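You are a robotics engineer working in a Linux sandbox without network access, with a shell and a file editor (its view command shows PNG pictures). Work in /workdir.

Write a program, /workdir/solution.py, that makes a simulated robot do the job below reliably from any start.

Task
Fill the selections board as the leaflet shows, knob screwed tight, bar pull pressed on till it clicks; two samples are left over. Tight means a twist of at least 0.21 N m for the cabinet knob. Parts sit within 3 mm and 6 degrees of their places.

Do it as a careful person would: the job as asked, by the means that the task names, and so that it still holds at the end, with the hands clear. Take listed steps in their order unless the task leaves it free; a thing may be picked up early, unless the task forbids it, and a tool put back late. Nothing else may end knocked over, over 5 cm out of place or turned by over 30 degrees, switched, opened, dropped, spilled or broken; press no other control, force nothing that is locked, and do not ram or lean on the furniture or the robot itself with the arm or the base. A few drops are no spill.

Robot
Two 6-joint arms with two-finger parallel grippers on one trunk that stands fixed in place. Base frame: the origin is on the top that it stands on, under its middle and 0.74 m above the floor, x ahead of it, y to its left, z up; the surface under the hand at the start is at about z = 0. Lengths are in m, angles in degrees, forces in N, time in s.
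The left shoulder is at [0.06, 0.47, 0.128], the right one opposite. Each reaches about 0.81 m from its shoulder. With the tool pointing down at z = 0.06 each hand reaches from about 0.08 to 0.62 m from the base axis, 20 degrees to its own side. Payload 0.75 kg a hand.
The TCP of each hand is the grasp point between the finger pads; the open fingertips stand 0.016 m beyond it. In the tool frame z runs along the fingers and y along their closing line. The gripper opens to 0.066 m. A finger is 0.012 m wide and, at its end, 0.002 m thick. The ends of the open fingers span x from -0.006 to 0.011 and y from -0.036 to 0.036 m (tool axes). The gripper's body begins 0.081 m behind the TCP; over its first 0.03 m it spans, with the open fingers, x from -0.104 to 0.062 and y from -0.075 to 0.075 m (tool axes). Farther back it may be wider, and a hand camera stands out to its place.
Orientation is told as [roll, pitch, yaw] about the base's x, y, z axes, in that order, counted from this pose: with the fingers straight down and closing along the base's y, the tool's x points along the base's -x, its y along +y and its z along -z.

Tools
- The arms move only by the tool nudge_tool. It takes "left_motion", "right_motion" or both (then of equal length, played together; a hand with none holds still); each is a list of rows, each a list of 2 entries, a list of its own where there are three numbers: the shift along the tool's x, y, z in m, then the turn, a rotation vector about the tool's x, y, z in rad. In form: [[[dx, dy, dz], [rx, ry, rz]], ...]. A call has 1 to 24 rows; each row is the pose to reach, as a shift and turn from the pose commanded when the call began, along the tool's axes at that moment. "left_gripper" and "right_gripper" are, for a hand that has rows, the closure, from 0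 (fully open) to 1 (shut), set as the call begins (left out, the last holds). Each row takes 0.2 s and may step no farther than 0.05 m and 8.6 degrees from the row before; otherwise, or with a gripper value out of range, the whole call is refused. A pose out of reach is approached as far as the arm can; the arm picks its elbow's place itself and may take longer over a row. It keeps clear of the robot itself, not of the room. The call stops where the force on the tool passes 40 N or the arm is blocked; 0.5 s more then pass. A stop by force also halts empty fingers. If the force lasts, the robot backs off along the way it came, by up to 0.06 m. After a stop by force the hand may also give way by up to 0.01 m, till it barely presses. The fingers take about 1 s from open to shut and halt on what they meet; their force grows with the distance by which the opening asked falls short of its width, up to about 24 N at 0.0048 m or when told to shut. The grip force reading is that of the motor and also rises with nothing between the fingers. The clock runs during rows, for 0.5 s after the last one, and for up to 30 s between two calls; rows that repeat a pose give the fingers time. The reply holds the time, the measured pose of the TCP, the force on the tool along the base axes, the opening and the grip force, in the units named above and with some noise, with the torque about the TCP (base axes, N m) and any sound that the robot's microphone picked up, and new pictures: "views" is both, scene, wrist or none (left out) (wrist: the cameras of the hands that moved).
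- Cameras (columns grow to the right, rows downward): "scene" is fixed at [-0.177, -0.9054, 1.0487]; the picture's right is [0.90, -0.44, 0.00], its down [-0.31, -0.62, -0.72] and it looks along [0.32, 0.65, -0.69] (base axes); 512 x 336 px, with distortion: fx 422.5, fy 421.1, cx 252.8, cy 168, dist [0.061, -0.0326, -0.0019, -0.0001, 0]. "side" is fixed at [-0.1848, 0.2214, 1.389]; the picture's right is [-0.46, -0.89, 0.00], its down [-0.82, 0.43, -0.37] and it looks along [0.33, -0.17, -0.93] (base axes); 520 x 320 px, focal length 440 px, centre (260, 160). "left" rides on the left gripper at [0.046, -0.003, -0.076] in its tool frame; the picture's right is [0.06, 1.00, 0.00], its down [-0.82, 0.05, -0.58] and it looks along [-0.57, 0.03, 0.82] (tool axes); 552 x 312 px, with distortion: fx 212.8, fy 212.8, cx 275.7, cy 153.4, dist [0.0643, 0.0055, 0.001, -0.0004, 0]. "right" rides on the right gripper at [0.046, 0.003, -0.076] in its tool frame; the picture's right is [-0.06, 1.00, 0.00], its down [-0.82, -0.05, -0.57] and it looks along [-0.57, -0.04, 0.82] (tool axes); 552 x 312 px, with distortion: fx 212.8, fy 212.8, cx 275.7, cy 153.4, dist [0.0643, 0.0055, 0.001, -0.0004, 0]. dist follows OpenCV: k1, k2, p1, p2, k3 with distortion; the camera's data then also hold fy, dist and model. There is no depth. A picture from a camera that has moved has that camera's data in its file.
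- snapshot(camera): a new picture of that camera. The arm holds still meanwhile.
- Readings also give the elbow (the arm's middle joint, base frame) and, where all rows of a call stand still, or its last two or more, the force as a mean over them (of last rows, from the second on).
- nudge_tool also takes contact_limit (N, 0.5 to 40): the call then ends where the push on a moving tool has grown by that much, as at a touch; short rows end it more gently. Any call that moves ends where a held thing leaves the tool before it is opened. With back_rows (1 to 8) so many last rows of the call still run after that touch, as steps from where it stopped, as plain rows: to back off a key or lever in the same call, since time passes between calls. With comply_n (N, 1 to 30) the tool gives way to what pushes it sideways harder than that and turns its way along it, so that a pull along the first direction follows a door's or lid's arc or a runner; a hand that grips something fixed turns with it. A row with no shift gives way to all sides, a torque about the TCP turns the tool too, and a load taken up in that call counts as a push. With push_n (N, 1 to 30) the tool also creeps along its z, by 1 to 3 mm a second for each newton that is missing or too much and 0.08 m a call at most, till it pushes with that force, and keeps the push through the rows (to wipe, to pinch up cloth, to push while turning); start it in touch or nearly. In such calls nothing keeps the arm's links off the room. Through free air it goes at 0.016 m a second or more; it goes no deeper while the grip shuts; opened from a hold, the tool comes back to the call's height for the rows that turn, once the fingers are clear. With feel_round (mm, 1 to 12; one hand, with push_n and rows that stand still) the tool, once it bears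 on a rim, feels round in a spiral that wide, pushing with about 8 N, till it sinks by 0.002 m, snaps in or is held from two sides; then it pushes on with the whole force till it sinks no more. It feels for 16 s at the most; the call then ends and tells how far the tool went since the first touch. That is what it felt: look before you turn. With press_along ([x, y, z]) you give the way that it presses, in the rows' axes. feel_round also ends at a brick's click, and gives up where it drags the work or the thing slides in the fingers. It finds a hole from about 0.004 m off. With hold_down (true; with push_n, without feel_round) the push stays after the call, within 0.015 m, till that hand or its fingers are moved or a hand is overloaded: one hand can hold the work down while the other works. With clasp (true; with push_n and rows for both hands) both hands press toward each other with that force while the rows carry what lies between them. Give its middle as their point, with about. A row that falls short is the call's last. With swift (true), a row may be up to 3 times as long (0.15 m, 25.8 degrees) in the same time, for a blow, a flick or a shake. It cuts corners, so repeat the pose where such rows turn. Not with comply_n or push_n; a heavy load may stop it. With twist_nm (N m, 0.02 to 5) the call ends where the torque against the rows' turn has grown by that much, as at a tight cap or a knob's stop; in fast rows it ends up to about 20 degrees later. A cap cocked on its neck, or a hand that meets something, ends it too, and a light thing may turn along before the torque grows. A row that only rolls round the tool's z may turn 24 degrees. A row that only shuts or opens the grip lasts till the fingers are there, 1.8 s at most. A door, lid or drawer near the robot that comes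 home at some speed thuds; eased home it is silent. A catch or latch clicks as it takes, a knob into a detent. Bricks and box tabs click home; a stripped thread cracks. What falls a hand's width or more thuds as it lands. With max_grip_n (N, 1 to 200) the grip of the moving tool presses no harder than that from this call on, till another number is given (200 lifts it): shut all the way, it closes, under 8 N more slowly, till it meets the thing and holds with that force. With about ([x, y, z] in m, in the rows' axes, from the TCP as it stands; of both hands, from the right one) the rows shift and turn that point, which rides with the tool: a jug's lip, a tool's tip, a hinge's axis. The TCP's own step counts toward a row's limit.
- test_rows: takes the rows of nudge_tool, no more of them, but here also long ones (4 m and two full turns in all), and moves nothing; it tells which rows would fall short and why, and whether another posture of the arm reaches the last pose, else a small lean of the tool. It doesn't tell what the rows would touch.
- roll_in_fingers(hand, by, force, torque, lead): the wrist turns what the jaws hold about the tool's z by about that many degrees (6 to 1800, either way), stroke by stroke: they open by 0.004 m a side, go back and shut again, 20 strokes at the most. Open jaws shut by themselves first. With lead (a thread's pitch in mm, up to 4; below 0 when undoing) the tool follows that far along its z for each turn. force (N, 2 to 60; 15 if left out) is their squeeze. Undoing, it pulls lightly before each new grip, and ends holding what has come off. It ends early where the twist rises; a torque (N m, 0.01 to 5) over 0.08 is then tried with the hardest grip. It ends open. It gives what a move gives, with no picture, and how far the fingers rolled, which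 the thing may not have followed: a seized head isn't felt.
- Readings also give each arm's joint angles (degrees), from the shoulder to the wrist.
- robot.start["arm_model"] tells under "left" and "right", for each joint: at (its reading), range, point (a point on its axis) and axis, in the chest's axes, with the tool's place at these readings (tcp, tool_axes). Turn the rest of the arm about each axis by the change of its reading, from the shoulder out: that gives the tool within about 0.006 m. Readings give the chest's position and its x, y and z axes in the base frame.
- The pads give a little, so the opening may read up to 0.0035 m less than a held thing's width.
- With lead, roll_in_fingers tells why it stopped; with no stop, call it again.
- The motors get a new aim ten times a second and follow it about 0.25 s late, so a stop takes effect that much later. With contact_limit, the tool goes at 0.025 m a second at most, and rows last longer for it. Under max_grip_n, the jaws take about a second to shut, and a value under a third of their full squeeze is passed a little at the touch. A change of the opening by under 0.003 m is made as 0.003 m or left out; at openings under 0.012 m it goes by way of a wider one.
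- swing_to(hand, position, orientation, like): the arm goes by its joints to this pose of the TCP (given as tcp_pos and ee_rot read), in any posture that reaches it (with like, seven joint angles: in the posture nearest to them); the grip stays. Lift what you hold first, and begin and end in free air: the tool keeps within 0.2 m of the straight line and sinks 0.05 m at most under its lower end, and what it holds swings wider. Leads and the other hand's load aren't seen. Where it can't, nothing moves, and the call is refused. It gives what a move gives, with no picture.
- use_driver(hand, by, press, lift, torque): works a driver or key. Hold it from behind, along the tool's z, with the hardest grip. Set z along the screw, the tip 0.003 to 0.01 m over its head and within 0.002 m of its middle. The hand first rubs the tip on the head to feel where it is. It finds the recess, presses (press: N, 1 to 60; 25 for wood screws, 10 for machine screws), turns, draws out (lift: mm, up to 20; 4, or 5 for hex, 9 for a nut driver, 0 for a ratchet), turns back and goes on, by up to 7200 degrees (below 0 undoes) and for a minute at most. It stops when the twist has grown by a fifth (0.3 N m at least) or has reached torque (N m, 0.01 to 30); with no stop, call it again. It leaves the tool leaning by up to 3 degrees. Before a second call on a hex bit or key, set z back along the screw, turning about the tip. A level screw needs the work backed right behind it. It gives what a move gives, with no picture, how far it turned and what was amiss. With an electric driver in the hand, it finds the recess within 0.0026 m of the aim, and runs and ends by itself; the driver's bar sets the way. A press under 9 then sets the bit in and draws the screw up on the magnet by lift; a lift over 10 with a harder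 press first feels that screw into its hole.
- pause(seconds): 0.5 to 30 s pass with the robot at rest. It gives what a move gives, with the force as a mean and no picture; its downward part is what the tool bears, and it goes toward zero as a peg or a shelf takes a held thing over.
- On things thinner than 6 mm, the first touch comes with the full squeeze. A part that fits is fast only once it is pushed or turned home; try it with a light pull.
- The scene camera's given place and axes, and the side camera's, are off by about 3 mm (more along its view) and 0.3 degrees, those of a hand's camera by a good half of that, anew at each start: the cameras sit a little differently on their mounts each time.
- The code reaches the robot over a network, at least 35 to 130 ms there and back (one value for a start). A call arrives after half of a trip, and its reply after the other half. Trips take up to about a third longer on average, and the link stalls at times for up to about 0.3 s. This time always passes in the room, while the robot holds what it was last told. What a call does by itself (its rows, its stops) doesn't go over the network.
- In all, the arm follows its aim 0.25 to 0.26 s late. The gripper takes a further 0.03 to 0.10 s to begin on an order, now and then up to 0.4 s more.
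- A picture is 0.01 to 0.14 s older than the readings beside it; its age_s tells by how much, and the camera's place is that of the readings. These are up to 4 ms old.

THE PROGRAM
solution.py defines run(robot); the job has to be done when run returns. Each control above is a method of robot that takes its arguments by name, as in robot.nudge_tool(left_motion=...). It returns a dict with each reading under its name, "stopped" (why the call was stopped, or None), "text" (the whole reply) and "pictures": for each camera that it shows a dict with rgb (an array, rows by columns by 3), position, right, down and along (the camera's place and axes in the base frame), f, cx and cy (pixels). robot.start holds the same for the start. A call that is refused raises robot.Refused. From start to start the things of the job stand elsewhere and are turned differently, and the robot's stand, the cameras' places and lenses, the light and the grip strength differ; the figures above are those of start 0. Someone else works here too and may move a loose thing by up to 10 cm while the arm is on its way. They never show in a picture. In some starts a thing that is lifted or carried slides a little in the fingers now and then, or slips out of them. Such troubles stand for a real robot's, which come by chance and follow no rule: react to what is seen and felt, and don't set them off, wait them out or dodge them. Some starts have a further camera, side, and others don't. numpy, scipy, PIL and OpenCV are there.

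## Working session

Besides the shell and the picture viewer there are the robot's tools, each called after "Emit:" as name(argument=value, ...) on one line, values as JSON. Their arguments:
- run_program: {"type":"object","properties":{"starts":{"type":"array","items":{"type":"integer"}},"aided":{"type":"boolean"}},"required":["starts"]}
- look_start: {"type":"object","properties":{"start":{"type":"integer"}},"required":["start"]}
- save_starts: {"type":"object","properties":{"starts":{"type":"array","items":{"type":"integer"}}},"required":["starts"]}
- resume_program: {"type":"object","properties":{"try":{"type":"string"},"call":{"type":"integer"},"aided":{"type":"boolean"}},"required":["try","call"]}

Start 0 reads:
time_s: 0.0
left_tcp_pos: [0.3324, 0.117, 0.2146]
left_ee_rot: [0.8, 0.6, -0.3]
left_ft_force: [0.4, 0.0, -0.5]
left_ft_torque: [-0.01, 0.01, 0.01]
left_width: 0.066
left_gripper_force: 0.0
left_joint angles: [52.3, 18.1, 0.0, 68.2, 0.0, 94.7, 52.0]
left_elbow: [0.1521, 0.351, 0.3951]
right_tcp_pos: [0.322, -0.144, 0.2148]
right_ee_rot: [-0.7, 0.5, 0.3]
right_ft_force: [0.5, 0.0, 0.9]
right_ft_torque: [-0.03, -0.01, -0.03]
right_width: 0.066
right_gripper_force: 0.1
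right_joint angles: [51.2, 12.2, 0.0, 76.7, 0.0, 92.0, 50.9]
right_elbow: [0.136, -0.375, 0.4091]
chest position: [-0.0, -0.0001, 0.128]
chest axes: [[1.0, 0.0, 0.0], [0.0, 1.0, 0.0], [0.0, 0.0, 1.0]]
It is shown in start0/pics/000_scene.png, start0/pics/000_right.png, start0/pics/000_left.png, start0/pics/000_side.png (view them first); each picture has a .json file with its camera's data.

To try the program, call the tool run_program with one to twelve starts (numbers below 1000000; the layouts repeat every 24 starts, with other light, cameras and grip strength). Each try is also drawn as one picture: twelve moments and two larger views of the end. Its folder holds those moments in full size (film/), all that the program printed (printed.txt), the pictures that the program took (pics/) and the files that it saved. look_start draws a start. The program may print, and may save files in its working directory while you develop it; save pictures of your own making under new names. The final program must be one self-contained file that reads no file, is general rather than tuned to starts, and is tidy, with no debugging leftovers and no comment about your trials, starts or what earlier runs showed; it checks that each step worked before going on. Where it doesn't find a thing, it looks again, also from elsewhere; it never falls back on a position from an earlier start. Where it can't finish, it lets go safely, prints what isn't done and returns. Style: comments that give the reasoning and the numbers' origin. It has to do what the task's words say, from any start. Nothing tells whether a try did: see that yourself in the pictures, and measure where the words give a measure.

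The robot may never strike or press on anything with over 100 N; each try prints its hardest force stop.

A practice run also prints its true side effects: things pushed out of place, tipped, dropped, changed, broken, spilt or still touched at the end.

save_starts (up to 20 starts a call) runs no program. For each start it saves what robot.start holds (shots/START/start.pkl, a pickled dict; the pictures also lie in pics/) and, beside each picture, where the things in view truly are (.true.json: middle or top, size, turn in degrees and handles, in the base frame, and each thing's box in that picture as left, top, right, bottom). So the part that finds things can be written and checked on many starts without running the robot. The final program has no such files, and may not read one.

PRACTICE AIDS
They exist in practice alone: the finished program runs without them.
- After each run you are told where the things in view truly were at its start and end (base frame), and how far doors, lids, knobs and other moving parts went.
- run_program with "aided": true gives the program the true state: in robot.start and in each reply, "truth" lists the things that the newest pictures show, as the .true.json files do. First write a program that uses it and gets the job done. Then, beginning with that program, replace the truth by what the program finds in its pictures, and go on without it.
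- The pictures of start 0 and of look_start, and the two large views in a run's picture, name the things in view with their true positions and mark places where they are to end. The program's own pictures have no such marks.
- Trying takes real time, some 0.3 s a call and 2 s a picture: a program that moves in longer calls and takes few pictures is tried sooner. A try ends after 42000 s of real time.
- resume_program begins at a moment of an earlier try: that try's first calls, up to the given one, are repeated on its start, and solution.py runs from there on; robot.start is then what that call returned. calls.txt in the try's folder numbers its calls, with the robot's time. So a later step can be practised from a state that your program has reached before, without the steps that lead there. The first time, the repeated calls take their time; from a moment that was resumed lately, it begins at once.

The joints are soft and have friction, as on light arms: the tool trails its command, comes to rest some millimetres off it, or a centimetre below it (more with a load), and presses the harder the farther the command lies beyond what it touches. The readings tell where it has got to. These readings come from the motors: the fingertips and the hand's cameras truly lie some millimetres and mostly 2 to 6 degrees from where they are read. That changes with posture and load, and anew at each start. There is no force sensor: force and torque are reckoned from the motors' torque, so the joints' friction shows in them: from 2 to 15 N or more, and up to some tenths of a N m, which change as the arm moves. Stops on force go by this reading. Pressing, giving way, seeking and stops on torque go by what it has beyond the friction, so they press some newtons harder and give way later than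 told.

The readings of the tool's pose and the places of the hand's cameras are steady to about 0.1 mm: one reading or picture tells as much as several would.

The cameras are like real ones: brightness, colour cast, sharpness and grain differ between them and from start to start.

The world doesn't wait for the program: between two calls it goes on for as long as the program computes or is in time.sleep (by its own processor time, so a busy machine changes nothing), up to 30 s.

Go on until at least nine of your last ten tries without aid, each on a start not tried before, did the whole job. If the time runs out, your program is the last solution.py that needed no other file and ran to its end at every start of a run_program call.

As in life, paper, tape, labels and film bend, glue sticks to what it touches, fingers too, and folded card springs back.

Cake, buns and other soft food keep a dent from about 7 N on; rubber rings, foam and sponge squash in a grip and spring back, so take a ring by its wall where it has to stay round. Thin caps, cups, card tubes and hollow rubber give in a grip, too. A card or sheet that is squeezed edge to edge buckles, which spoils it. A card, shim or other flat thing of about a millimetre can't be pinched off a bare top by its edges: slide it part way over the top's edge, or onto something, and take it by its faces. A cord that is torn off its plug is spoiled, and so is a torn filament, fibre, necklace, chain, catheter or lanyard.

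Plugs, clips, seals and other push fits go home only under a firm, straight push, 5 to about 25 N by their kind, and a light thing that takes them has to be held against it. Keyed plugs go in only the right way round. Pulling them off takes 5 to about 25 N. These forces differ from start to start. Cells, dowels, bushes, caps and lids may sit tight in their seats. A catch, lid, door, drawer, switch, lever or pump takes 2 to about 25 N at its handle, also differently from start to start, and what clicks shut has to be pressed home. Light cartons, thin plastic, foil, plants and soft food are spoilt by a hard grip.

```bash
cd /workdir; ls -laR . | head -60; cat start0/pics/*.json; nproc; free -g; python3 -V; pip list 2>/dev/null
```

```text
.:
total 16
drwxr-xr-x  4 agent agent 4096 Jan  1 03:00 .
drwxr-xr-x 22 root  root  4096 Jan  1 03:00 ..
drwxr-xr-x  2 agent agent 4096 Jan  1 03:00 pics
drwxr-xr-x  3 agent agent 4096 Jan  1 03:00 start0

./pics:
total 8
drwxr-xr-x 2 agent agent 4096 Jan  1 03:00 .
drwxr-xr-x 4 agent agent 4096 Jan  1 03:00 ..

./start0:
total 12
drwxr-xr-x 3 agent agent 4096 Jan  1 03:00 .
drwxr-xr-x 4 agent agent 4096 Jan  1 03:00 ..
drwxr-xr-x 2 agent agent 4096 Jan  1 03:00 pics

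./start0/pics:
total 1068
drwxr-xr-x 2 agent agent   4096 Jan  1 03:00 .
drwxr-xr-x 3 agent agent   4096 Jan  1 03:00 ..
-rw-r--r-- 1 agent agent    273 Jan  1  1970 000_left.json
-rw-r--r-- 1 agent agent 272539 Jan  1  1970 000_left.png
-rw-r--r-- 1 agent agent    275 Jan  1  1970 000_right.json
-rw-r--r-- 1 agent agent 238437 Jan  1  1970 000_right.png
-rw-r--r-- 1 agent agent    275 Jan  1  1970 000_scene.json
-rw-r--r-- 1 agent agent 268958 Jan  1  1970 000_scene.png
-rw-r--r-- 1 agent agent    199 Jan  1  1970 000_side.json
-rw-r--r-- 1 agent agent 279283 Jan  1  1970 000_side.png
{"position": [0.2874, 0.1136, 0.29], "right": [-0.0545, 0.9984, 0.0141], "down": [0.8225, 0.0369, 0.5676], "along": [0.5662, 0.0426, -0.8232], "f": 212.8, "cx": 275.7, "cy": 153.4, "fy": 212.8, "dist": [0.0643, 0.0055, 0.001, -0.0004, 0], "model": "radial", "age_s": 0.031}{"position": [0.2761, -0.1407, 0.292], "right": [0.0544, 0.9984, -0.0131], "down": [0.8219, -0.0373, 0.5683], "along": [0.567, -0.0417, -0.8226], "f": 212.8, "cx": 275.7, "cy": 153.4, "fy": 212.8, "dist": [0.0643, 0.0055, 0.001, -0.0004, 0], "model": "radial", "age_s": 0.04}{"position": [-0.177, -0.9054, 1.0487], "right": [0.8959, -0.4442, 0.0], "down": [-0.3083, -0.6217, -0.72], "along": [0.3199, 0.6451, -0.694], "f": 422.5, "cx": 252.8, "cy": 168.0, "fy": 421.1, "dist": [0.061, -0.0326, -0.0019, -0.0001, 0], "model": "radial", "age_s": 0.054}{"position": [-0.1848, 0.2214, 1.389], "right": [-0.4629, -0.8864, 0.0], "down": [-0.8224, 0.4294, -0.3732], "along": [0.3308, -0.1727, -0.9278], "f": 439.6, "cx": 260.0, "cy": 160.0, "age_s": 0.084}2
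               total        used        free      shared  buff/cache   available
Mem:               3           0           3           0           0           3
Swap:              0           0           0
Python 3.13.15
```

View /workdir/start0/pics/000_scene.png

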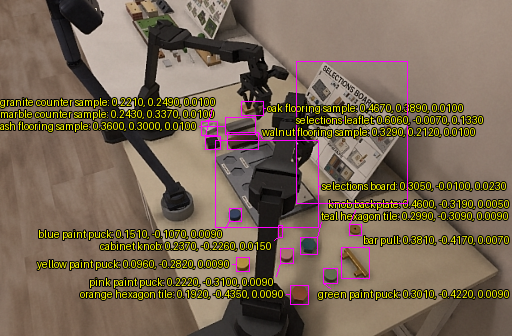

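View /workdir/start0/pics/000_right.png

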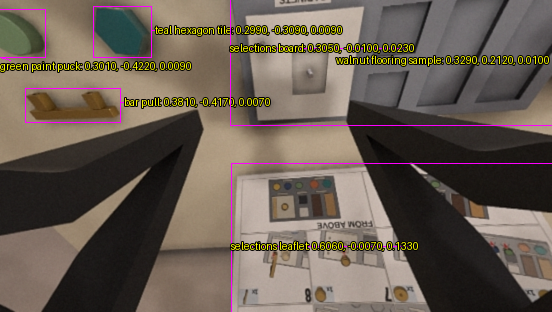

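View /workdir/start0/pics/000_left.png

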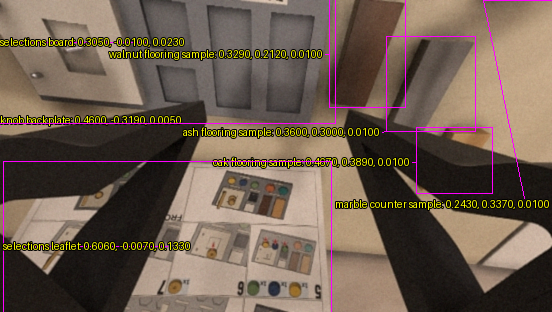

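View /workdir/start0/pics/000_side.png

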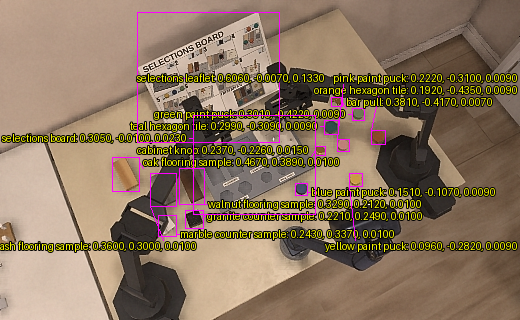

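Emit:
save_starts(starts=[0,1,2,3,4,5,6,7,8,9,10,11,12,13,14,15,16,17,18,19])

```text
shots/0: start.pkl, pics/000_scene.true.json, pics/000_right.true.json, pics/000_left.true.json, pics/000_side.true.json
shots/1: start.pkl, pics/000_scene.true.json, pics/000_right.true.json, pics/000_left.true.json, pics/000_side.true.json
shots/2: start.pkl, pics/000_scene.true.json, pics/000_right.true.json, pics/000_left.true.json, pics/000_side.true.json
shots/3: start.pkl, pics/000_scene.true.json, pics/000_right.true.json, pics/000_left.true.json, pics/000_side.true.json
shots/4: start.pkl, pics/000_scene.true.json, pics/000_right.true.json, pics/000_left.true.json, pics/000_side.true.json
shots/5: start.pkl, pics/000_scene.true.json, pics/000_right.true.json, pics/000_left.true.json, pics/000_side.true.json
shots/6: start.pkl, pics/000_scene.true.json, pics/000_right.true.json, pics/000_left.true.json, pics/000_side.true.json
shots/7: start.pkl, pics/000_scene.true.json, pics/000_right.true.json, pics/000_left.true.json, pics/000_side.true.json
shots/8: start.pkl, pics/000_scene.true.json, pics/000_right.true.json, pics/000_left.true.json, pics/000_side.true.json
shots/9: start.pkl, pics/000_scene.true.json, pics/000_right.true.json, pics/000_left.true.json, pics/000_side.true.json
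shots/10: start.pkl, pics/000_scene.true.json, pics/000_right.true.json, pics/000_left.true.json, pics/000_side.true.json
shots/11: start.pkl, pics/000_scene.true.json, pics/000_right.true.json, pics/000_left.true.json, pics/000_side.true.json
shots/12: start.pkl, pics/000_scene.true.json, pics/000_right.true.json, pics/000_left.true.json, pics/000_side.true.json
shots/13: start.pkl, pics/000_scene.true.json, pics/000_right.true.json, pics/000_left.true.json, pics/000_side.true.json
shots/14: start.pkl, pics/000_scene.true.json, pics/000_right.true.json, pics/000_left.true.json, pics/000_side.true.json
shots/15: start.pkl, pics/000_scene.true.json, pics/000_right.true.json, pics/000_left.true.json, pics/000_side.true.json
shots/16: start.pkl, pics/000_scene.true.json, pics/000_right.true.json, pics/000_left.true.json, pics/000_side.true.json
shots/17: start.pkl, pics/000_scene.true.json, pics/000_right.true.json, pics/000_left.true.json, pics/000_side.true.json
shots/18: start.pkl, pics/000_scene.true.json, pics/000_right.true.json, pics/000_left.true.json, pics/000_side.true.json
shots/19: start.pkl, pics/000_scene.true.json, pics/000_right.true.json, pics/000_left.true.json, pics/000_side.true.json
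```

Emit:
save_starts(starts=[20,21,22,23])

```text
shots/20: start.pkl, pics/000_scene.true.json, pics/000_right.true.json, pics/000_left.true.json, pics/000_side.true.json
shots/21: start.pkl, pics/000_scene.true.json, pics/000_right.true.json, pics/000_left.true.json, pics/000_side.true.json
shots/22: start.pkl, pics/000_scene.true.json, pics/000_right.true.json, pics/000_left.true.json, pics/000_side.true.json
shots/23: start.pkl, pics/000_scene.true.json, pics/000_right.true.json, pics/000_left.true.json, pics/000_side.true.json
```

```bash
cd /workdir; ls -R shots/0; cat shots/0/pics/000_scene.true.json; echo; python3 -c "
import pickle
d=pickle.load(open('shots/0/start.pkl','rb'))
for k,v in d.items():
    if k=='pictures':
        for c,p in v.items(): print(c,{a:(b if a!='rgb' else b.shape) for a,b in p.items()})
    else: print(k,repr(v))
"; python3 -c "import cv2,scipy,numpy;print(cv2.__version__,scipy.__version__,numpy.__version__)"; python3 -c "import matplotlib"; python3 -c "import torch"; python3 -c "import sklearn"; which gcc g++
```

```text
shots/0:
pics
start.pkl

shots/0/pics:
000_left.json
000_left.png
000_left.true.json
000_right.json
000_right.png
000_right.true.json
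000_scene.json
000_scene.png
000_scene.true.json
000_side.json
000_side.png
000_side.true.json
{"time_s": 0.0, "things": [{"name": "oak flooring sample", "centre": [0.467, 0.389, 0.01], "size": [0.046, 0.11, 0.019], "yaw": 93.0, "tilt": 0, "foot_top_z": [0.0, 0.019], "box": [241, 101, 263, 115]}, {"name": "walnut flooring sample", "centre": [0.329, 0.212, 0.01], "size": [0.046, 0.11, 0.019], "yaw": -92.0, "tilt": 0, "foot_top_z": [0.0, 0.019], "box": [227, 132, 258, 149]}, {"name": "marble counter sample", "centre": [0.243, 0.337, 0.01], "size": [0.045, 0.045, 0.02], "yaw": 102.0, "tilt": 0, "foot_top_z": [0.0, 0.02], "box": [201, 121, 217, 135]}, {"name": "granite counter sample", "centre": [0.221, 0.249, 0.01], "size": [0.045, 0.045, 0.02], "yaw": 84.0, "tilt": 0, "foot_top_z": [0.0, 0.02], "box": [205, 136, 220, 149]}, {"name": "teal hexagon tile", "centre": [0.299, -0.309, 0.009], "size": [0.048, 0.042, 0.018], "yaw": -155.0, "tilt": 0, "foot_top_z": [0.0, 0.018], "box": [300, 237, 317, 254]}, {"name": "orange hexagon tile", "centre": [0.192, -0.435, 0.009], "size": [0.048, 0.042, 0.018], "yaw": -36.0, "tilt": 0, "foot_top_z": [0.0, 0.018], "box": [290, 285, 308, 304]}, {"name": "green paint puck", "centre": [0.301, -0.422, 0.009], "size": [0.038, 0.038, 0.018], "yaw": -17.0, "tilt": 0, "foot_top_z": [0.0, 0.018], "box": [323, 268, 337, 283]}, {"name": "blue paint puck", "centre": [0.151, -0.107, 0.009], "size": [0.038, 0.038, 0.018], "yaw": 67.0, "tilt": 0, "foot_top_z": [0.0, 0.018], "box": [229, 208, 241, 221]}, {"name": "yellow paint puck", "centre": [0.096, -0.282, 0.009], "size": [0.038, 0.038, 0.018], "yaw": 169.0, "tilt": 0, "foot_top_z": [0.0, 0.018], "box": [236, 257, 249, 271]}, {"name": "knob backplate", "centre": [0.46, -0.319, 0.005], "size": [0.034, 0.034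, 0.01], "yaw": 104.0, "tilt": 0, "foot_top_z": [0.0, 0.01], "box": [349, 224, 361, 235]}, {"name": "cabinet knob", "centre": [0.237, -0.226, 0.015], "size": [0.032, 0.032, 0.029], "yaw": -81.0, "tilt": 0, "foot_top_z": [0.0, 0.029], "box": [278, 225, 282, 237]}, {"name": "bar pull", "centre": [0.381, -0.417, 0.007], "size": [0.013, 0.1, 0.033], "yaw": 0.0, "tilt": 90, "foot_top_z": [0.0, 0.013], "box": [341, 247, 369, 278]}, {"name": "selections board", "centre": [0.305, -0.01, 0.023], "size": [0.35, 0.22, 0.045], "yaw": -90.0, "tilt": 0, "foot_top_z": [0.0, 0.045], "box": [215, 140, 318, 227]}, {"name": "ash flooring sample", "centre": [0.36, 0.3, 0.01], "size": [0.046, 0.11, 0.019], "yaw": -90.0, "tilt": 0, "foot_top_z": [0.0, 0.019], "box": [225, 117, 255, 134]}, {"name": "pink paint puck", "centre": [0.222, -0.31, 0.009], "size": [0.038, 0.038, 0.018], "yaw": -90.0, "tilt": 0, "foot_top_z": [0.0, 0.018], "box": [280, 248, 293, 263]}, {"name": "selections leaflet", "centre": [0.606, -0.007, 0.133], "size": [0.42, 0.193, 0.265], "yaw": -87.0, "tilt": 0, "foot_top_z": [0.0, 0.265], "box": [296, 61, 407, 203]}]}
stopped None
text 'time_s: 0.0\nleft_tcp_pos: [0.3324, 0.117, 0.2146]\nleft_ee_rot: [0.8, 0.6, -0.3]\nleft_ft_force: [0.4, 0.0, -0.5]\nleft_ft_torque: [-0.01, 0.01, 0.01]\nleft_width: 0.066\nleft_gripper_force: 0.0\nleft_joint angles: [52.3, 18.1, 0.0, 68.2, 0.0, 94.7, 52.0]\nleft_elbow: [0.1521, 0.351, 0.3951]\nright_tcp_pos: [0.322, -0.144, 0.2148]\nright_ee_rot: [-0.7, 0.5, 0.3]\nright_ft_force: [0.5, 0.0, 0.9]\nright_ft_torque: [-0.03, -0.01, -0.03]\nright_width: 0.066\nright_gripper_force: 0.1\nright_joint angles: [51.2, 12.2, 0.0, 76.7, 0.0, 92.0, 50.9]\nright_elbow: [0.136, -0.375, 0.4091]\nchest position: [-0.0, -0.0001, 0.128]\nchest axes: [[1.0, 0.0, 0.0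], [0.0, 1.0, 0.0], [0.0, 0.0, 1.0]]'
time_s 0.0
left_tcp_pos [0.3324, 0.117, 0.2146]
left_ee_rot [0.8, 0.6, -0.3]
left_ft_force [0.4, 0.0, -0.5]
left_ft_torque [-0.01, 0.01, 0.01]
left_width 0.066
left_gripper_force 0.0
left_joint angles [52.3, 18.1, 0.0, 68.2, 0.0, 94.7, 52.0]
left_elbow [0.1521, 0.351, 0.3951]
right_tcp_pos [0.322, -0.144, 0.2148]
right_ee_rot [-0.7, 0.5, 0.3]
right_ft_force [0.5, 0.0, 0.9]
right_ft_torque [-0.03, -0.01, -0.03]
right_width 0.066
right_gripper_force 0.1
right_joint angles [51.2, 12.2, 0.0, 76.7, 0.0, 92.0, 50.9]
right_elbow [0.136, -0.375, 0.4091]
chest position [-0.0, -0.0001, 0.128]
chest axes [[1.0, 0.0, 0.0], [0.0, 1.0, 0.0], [0.0, 0.0, 1.0]]
scene {'position': array([-0.177 , -0.9054,  1.0487]), 'right': array([ 0.8959, -0.4442,  0.    ]), 'down': array([-0.3083, -0.6217, -0.72  ]), 'along': array([ 0.3199,  0.6451, -0.694 ]), 'f': 422.5, 'cx': 252.8, 'cy': 168.0, 'fy': 421.1, 'dist': array([ 0.061 , -0.0326, -0.0019, -0.0001,  0.    ]), 'model': 'radial', 'age_s': 0.054, 'rgb': (336, 512, 3)}
right {'position': array([ 0.2761, -0.1407,  0.292 ]), 'right': array([ 0.0544,  0.9984, -0.0131]), 'down': array([ 0.8219, -0.0373,  0.5683]), 'along': array([ 0.567 , -0.0417, -0.8226]), 'f': 212.8, 'cx': 275.7, 'cy': 153.4, 'fy': 212.8, 'dist': array([ 0.0643,  0.0055,  0.001 , -0.0004,  0.    ]), 'model': 'radial', 'age_s': 0.04, 'rgb': (312, 552, 3)}
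left {'position': array([0.2874, 0.1136, 0.29  ]), 'right': array([-0.0545,  0.9984,  0.0141]), 'down': array([0.8225, 0.0369, 0.5676]), 'along': array([ 0.5662,  0.0426, -0.8232]), 'f': 212.8, 'cx': 275.7, 'cy': 153.4, 'fy': 212.8, 'dist': array([ 0.0643,  0.0055,  0.001 , -0.0004,  0.    ]), 'model': 'radial', 'age_s': 0.031, 'rgb': (312, 552, 3)}
side {'position': array([-0.1848,  0.2214,  1.389 ]), 'right': array([-0.4629, -0.8864,  0.    ]), 'down': array([-0.8224,  0.4294, -0.3732]), 'along': array([ 0.3308, -0.1727, -0.9278]), 'f': 439.6, 'cx': 260.0, 'cy': 160.0, 'age_s': 0.084, 'rgb': (320, 520, 3)}
arm_model {'left': {'at': [52.35, 18.1, 0.0, 68.16, 0.03, 94.72, 51.98], 'range': [[-175.0, 175.0], [-104.0, 70.0], [0.0, 0.0], [2.0, 178.0], [-175.0, 175.0], [-105.0, 126.0], [-175.0, 175.0]], 'point': [[0.06, 0.47, -0.048], [0.06, 0.47, 0.0], [0.06, 0.47, 0.0], [0.1515, 0.3514, 0.2667], [0.2734, 0.1934, 0.2798], [0.3344, 0.1144, 0.2863], [0.3332, 0.1158, 0.1816]], 'axis': [[0.0, 0.0, -1.0], [0.7917, 0.6109, 0.0], [0.0, 0.0, 0.0], [0.7917, 0.6109, 0.0], [-0.6096, 0.79, -0.0653], [0.7918, 0.6108, -0.0005], [0.0108, -0.0132, 0.9999]], 'slides': [False, False, False, False, False, False, False], 'tcp': [0.3323, 0.117, 0.0866], 'tool_axes': [[-0.9999, 0.0056, 0.0101], [0.0057, 0.9999, 0.0131], [-0.01, 0.0132, -0.9999]]}, 'right': {'at': [51.24, 12.19, 0.0, 76.73, -0.02, 92.02, 50.9], 'range': [[-175.0, 175.0], [-104.0, 70.0], [0.0, 0.0], [2.0, 178.0], [-175.0, 175.0], [-105.0, 126.0], [-175.0, 175.0]], 'point': [[0.06, -0.47, -0.048], [0.06, -0.47, 0.0], [0.06, -0.47, 0.0], [0.1361, -0.3752, 0.2807], [0.2613, -0.2193, 0.2845], [0.3239, -0.1413, 0.2864], [0.3229, -0.1427, 0.1817]], 'axis': [[0.0, 0.0, 1.0], [-0.7798, 0.6261, 0.0], [0.0, 0.0, 0.0], [-0.7798, 0.6261, 0.0],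 [0.626, 0.7796, 0.0189], [-0.7798, 0.6261, -0.0004], [-0.0099, -0.0129, -0.9999]], 'slides': [False, False, False, False, False, False, False], 'tcp': [0.322, -0.1439, 0.0867], 'tool_axes': [[-0.9999, -0.005, 0.0091], [-0.0051, 0.9999, -0.0129], [-0.0091, -0.0129, -0.9999]]}}
4.12.0 1.16.1 2.3.5Traceback (most recent call last):
  File "<string>", line 1, in <module>
    import matplotlib
ModuleNotFoundError: No module named 'matplotlib'
Traceback (most recent call last):
  File "<string>", line 1, in <module>
    import torch
ModuleNotFoundError: No module named 'torch'
Traceback (most recent call last):
  File "<string>", line 1, in <module>
    import sklearn
ModuleNotFoundError: No module named 'sklearn'
which: no gcc in (/usr/local/sbin:/usr/local/bin:/usr/sbin:/usr/bin:/sbin:/bin)
which: no g++ in (/usr/local/sbin:/usr/local/bin:/usr/sbin:/usr/bin:/sbin:/bin)
```

Emit:
look_start(start=1)

```text
time_s: 0.0
left_tcp_pos: [0.3444, 0.0751, 0.2482]
left_ee_rot: [0.7, 0.6, -0.3]
left_ft_force: [-0.7, -0.1, 0.5]
left_ft_torque: [0.0, -0.01, -0.02]
left_width: 0.0659
left_gripper_force: 0.1
left_joint angles: [54.2, 30.9, 0.0, 41.1, 0.1, 109.0, 53.9]
left_elbow: [0.1798, 0.3042, 0.3551]
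right_tcp_pos: [0.3385, -0.2439, 0.2164]
right_ee_rot: [-0.5, 0.4, 0.3]
right_ft_force: [-0.3, 0.0, -0.8]
right_ft_torque: [0.01, -0.01, -0.01]
right_width: 0.0659
right_gripper_force: 0.0
right_joint angles: [39.1, 0.3, 0.0, 91.9, -0.1, 88.4, 38.8]
right_elbow: [0.1081, -0.431, 0.4281]
chest position: [-0.0, -0.0, 0.1279]
chest axes: [[1.0, 0.0004, 0.0], [-0.0004, 1.0, 0.0], [0.0, 0.0, 1.0]]
pictures: runs/003_start1/pics/000_scene.png, runs/003_start1/pics/000_right.png, runs/003_start1/pics/000_left.png, runs/003_start1/pics/000_side.png
```

```bash
cd /workdir; mkdir -p tmp; python3 -c "
import pickle,cv2,numpy as np
for cam in ['scene','left','right','side']:
    ims=[]
    for s in range(24):
        d=pickle.load(open(f'shots/{s}/start.pkl','rb'))
        if cam in d:
            im=d[cam]['rgb'][:,:,::-1].copy()
            cv2.putText(im,str(s),(5,20),0,0.7,(0,255,255),2)
            ims.append(im)
            if cam=='scene': print(s,im.shape,d['scene']['position'],d['scene']['f'],'side' in d, d['left']['rgb'].shape,d['left']['f'],d['arm_model']['left']['point'][1],d['chest position'],d['left_tcp_pos'],d['right_tcp_pos'])
    H=max(i.shape[0] for i in ims);W=max(i.shape[1] for i in ims)
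    ims=[np.pad(i,((0,H-i.shape[0]),(0,W-i.shape[1]),(0,0))) for i in ims]
    while len(ims)%12: ims.append(np.zeros_like(ims[0]))
    for k in range(len(ims)//12):
        cv2.imwrite(f'tmp/m_{cam}_{k}.png',np.vstack([np.hstack(ims[k*12+r*3:k*12+r*3+3]) for r in range(4)]))
"
```

```text
Traceback (most recent call last):
  File "<string>", line 12, in <module>
    H=max(i.shape[0] for i in ims);W=max(i.shape[1] for i in ims)
ValueError: max() iterable argument is empty
```

View /workdir/tmp/m_scene_0.png

```text
The path /workdir/tmp/m_scene_0.png does not exist. Please provide a valid path.
```

```bash
cd /workdir; python3 -c "
import pickle,cv2,numpy as np
for cam in ['scene','left','right','side']:
    ims=[]
    for s in range(24):
        d=pickle.load(open(f'shots/{s}/start.pkl','rb'));P=d['pictures']
        if cam in P:
            im=P[cam]['rgb'][:,:,::-1].copy()
            cv2.putText(im,str(s),(5,20),0,0.7,(0,255,255),2)
            ims.append(im)
            if cam=='scene': print(s,im.shape,P['scene']['position'],P['scene']['f'],'side' in P, P['left']['rgb'].shape,P['left']['f'],d['arm_model']['left']['point'][1],d['chest position'],d['left_tcp_pos'],d['right_tcp_pos'])
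    H=max(i.shape[0] for i in ims);W=max(i.shape[1] for i in ims)
    ims=[np.pad(i,((0,H-i.shape[0]),(0,W-i.shape[1]),(0,0))) for i in ims]
    while len(ims)%12: ims.append(np.zeros_like(ims[0]))
    for k in range(len(ims)//12):
        cv2.imwrite(f'tmp/m_{cam}_{k}.png',np.vstack([np.hstack(ims[k*12+r*3:k*12+r*3+3]) for r in range(4)]))
"
```

```text
0 (336, 512, 3) [-0.177  -0.9054  1.0487] 422.5 True (312, 552, 3) 212.8 [0.06, 0.47, 0.0] [-0.0, -0.0001, 0.128] [0.3324, 0.117, 0.2146] [0.322, -0.144, 0.2148]
1 (336, 512, 3) [-0.1674  0.3809  0.9968] 370.6 True (312, 552, 3) 212.8 [0.06, 0.47, 0.0] [-0.0, -0.0, 0.1279] [0.3444, 0.0751, 0.2482] [0.3385, -0.2439, 0.2164]
2 (336, 512, 3) [-0.4771 -1.0933  1.3603] 444.7 True (312, 552, 3) 212.8 [0.06, 0.47, 0.0] [0.0, 0.0, 0.1281] [0.3698, 0.193, 0.2153] [0.2787, -0.074, 0.2586]
3 (336, 512, 3) [-0.2948  1.3217  1.2497] 444.7 True (312, 552, 3) 212.8 [0.06, 0.47, 0.0] [0.0, 0.0001, 0.1278] [0.338, 0.0991, 0.2142] [0.3528, -0.2222, 0.2158]
4 (336, 512, 3) [-0.0384 -0.6895  0.8552] 380.3 True (312, 552, 3) 212.8 [0.06, 0.47, 0.0] [0.0, 0.0001, 0.1279] [0.3244, 0.1387, 0.215] [0.32, -0.1489, 0.215]
5 (336, 512, 3) [-0.7154  0.9018  1.2887] 444.7 True (312, 552, 3) 212.8 [0.06, 0.47, 0.0] [0.0001, 0.0, 0.1281] [0.3124, 0.165, 0.2785] [0.3267, -0.1343, 0.2416]
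6 (336, 512, 3) [-1.0612  0.7741  1.0243] 444.7 True (312, 552, 3) 212.8 [0.06, 0.47, 0.0] [0.0001, 0.0001, 0.1281] [0.3406, 0.0889, 0.214] [0.3171, -0.1549, 0.215]
7 (336, 512, 3) [-0.1808 -0.7331  1.2816] 444.7 True (312, 552, 3) 212.8 [0.06, 0.47, 0.0] [0.0002, -0.0001, 0.1281] [0.2911, 0.2011, 0.3017] [0.339, -0.0984, 0.2148]
8 (336, 512, 3) [-0.0453 -0.9485  1.151 ] 407.9 True (312, 552, 3) 212.8 [0.06, 0.47, 0.0] [-0.0001, 0.0001, 0.128] [0.3116, 0.1663, 0.2389] [0.3377, -0.1012, 0.2355]
9 (336, 512, 3) [-0.3725  0.6412  0.688 ] 444.7 True (312, 552, 3) 212.8 [0.06, 0.47, 0.0] [-0.0001, -0.0002, 0.1279] [0.3271, 0.1309, 0.2146] [0.3131, -0.1637, 0.2597]
10 (336, 512, 3) [ 0.5107 -0.868   0.6423] 331.0 True (312, 552, 3) 212.8 [0.06, 0.47, 0.0] [-0.0, -0.0002, 0.128] [0.3388, 0.0969, 0.2529] [0.2997, -0.1857, 0.2993]
11 (336, 512, 3) [-0.0877  0.4958  0.9867] 335.2 True (312, 552, 3) 212.8 [0.06, 0.47, 0.0] [0.0002, -0.0, 0.1276] [0.3328, 0.1145, 0.2149] [0.2963, -0.1927, 0.308]
12 (336, 512, 3) [-0.6121  0.9717  1.4036] 444.7 True (312, 552, 3) 212.8 [0.06, 0.47, 0.0] [-0.0, 0.0001, 0.1279] [0.3293, 0.1256, 0.2369] [0.2998, -0.1854, 0.284]
13 (336, 512, 3) [-0.3646  1.3949  1.256 ] 444.7 True (312, 552, 3) 212.8 [0.06, 0.47, 0.0] [-0.0002, 0.0003, 0.1281] [0.3369, 0.105, 0.2397] [0.3021, -0.1828, 0.2783]
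14 (336, 512, 3) [-0.434   0.5796  1.2517] 444.7 True (312, 552, 3) 212.8 [0.06, 0.47, 0.0] [0.0, 0.0, 0.1279] [0.2774, 0.2194, 0.3064] [0.2756, -0.0848, 0.2615]
15 (336, 512, 3) [-0.2949  0.5913  0.8052] 376.9 True (312, 552, 3) 212.8 [0.06, 0.47, 0.0] [0.0001, 0.0001, 0.1279] [0.3207, 0.1458, 0.2149] [0.3242, -0.1388, 0.2149]
16 (336, 512, 3) [-0.0773 -0.6851  0.8711] 335.8 True (312, 552, 3) 212.8 [0.06, 0.47, 0.0] [-0.0, -0.0, 0.1281] [0.3226, 0.1414, 0.2148] [0.3328, -0.1165, 0.2145]
17 (336, 512, 3) [-0.4287 -0.536   0.7541] 444.7 True (312, 552, 3) 212.8 [0.06, 0.47, 0.0] [0.0, 0.0, 0.128] [0.3357, 0.3174, 0.2364] [0.288, -0.0138, 0.2136]
18 (336, 512, 3) [-0.2574  0.5607  0.9522] 387.9 True (312, 552, 3) 212.8 [0.06, 0.47, 0.0] [0.0001, 0.0001, 0.1282] [0.326, 0.1351, 0.2489] [0.3247, -0.139, 0.2146]
19 (336, 512, 3) [-0.2349  0.6393  0.6797] 425.3 True (312, 552, 3) 212.8 [0.06, 0.47, 0.0] [0.0, -0.0001, 0.128] [0.3414, 0.2417, 0.271] [0.3411, -0.088, 0.2141]
20 (336, 512, 3) [-0.753  -1.1717  1.0941] 444.7 True (312, 552, 3) 212.8 [0.06, 0.47, 0.0] [-0.0, 0.0001, 0.1281] [0.3132, 0.1637, 0.2447] [0.3471, -0.0611, 0.2137]
21 (336, 512, 3) [-0.3136  0.9047  0.97  ] 444.7 True (312, 552, 3) 212.8 [0.06, 0.47, 0.0] [-0.0001, -0.0, 0.1278] [0.3534, 0.3787, 0.2887] [0.2886, 0.0056, 0.2134]
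22 (336, 512, 3) [-0.2459 -0.8972  1.1904] 444.7 True (312, 552, 3) 212.8 [0.06, 0.47, 0.0] [-0.0, 0.0001, 0.128] [0.3383, 0.0969, 0.214] [0.2935, -0.1968, 0.2851]
23 (336, 512, 3) [-0.3648 -0.8833  1.6081] 444.7 True (312, 552, 3) 212.8 [0.06, 0.47, 0.0] [-0.0, -0.0001, 0.1279] [0.323, 0.1416, 0.2151] [0.3121, -0.166, 0.2808]
```

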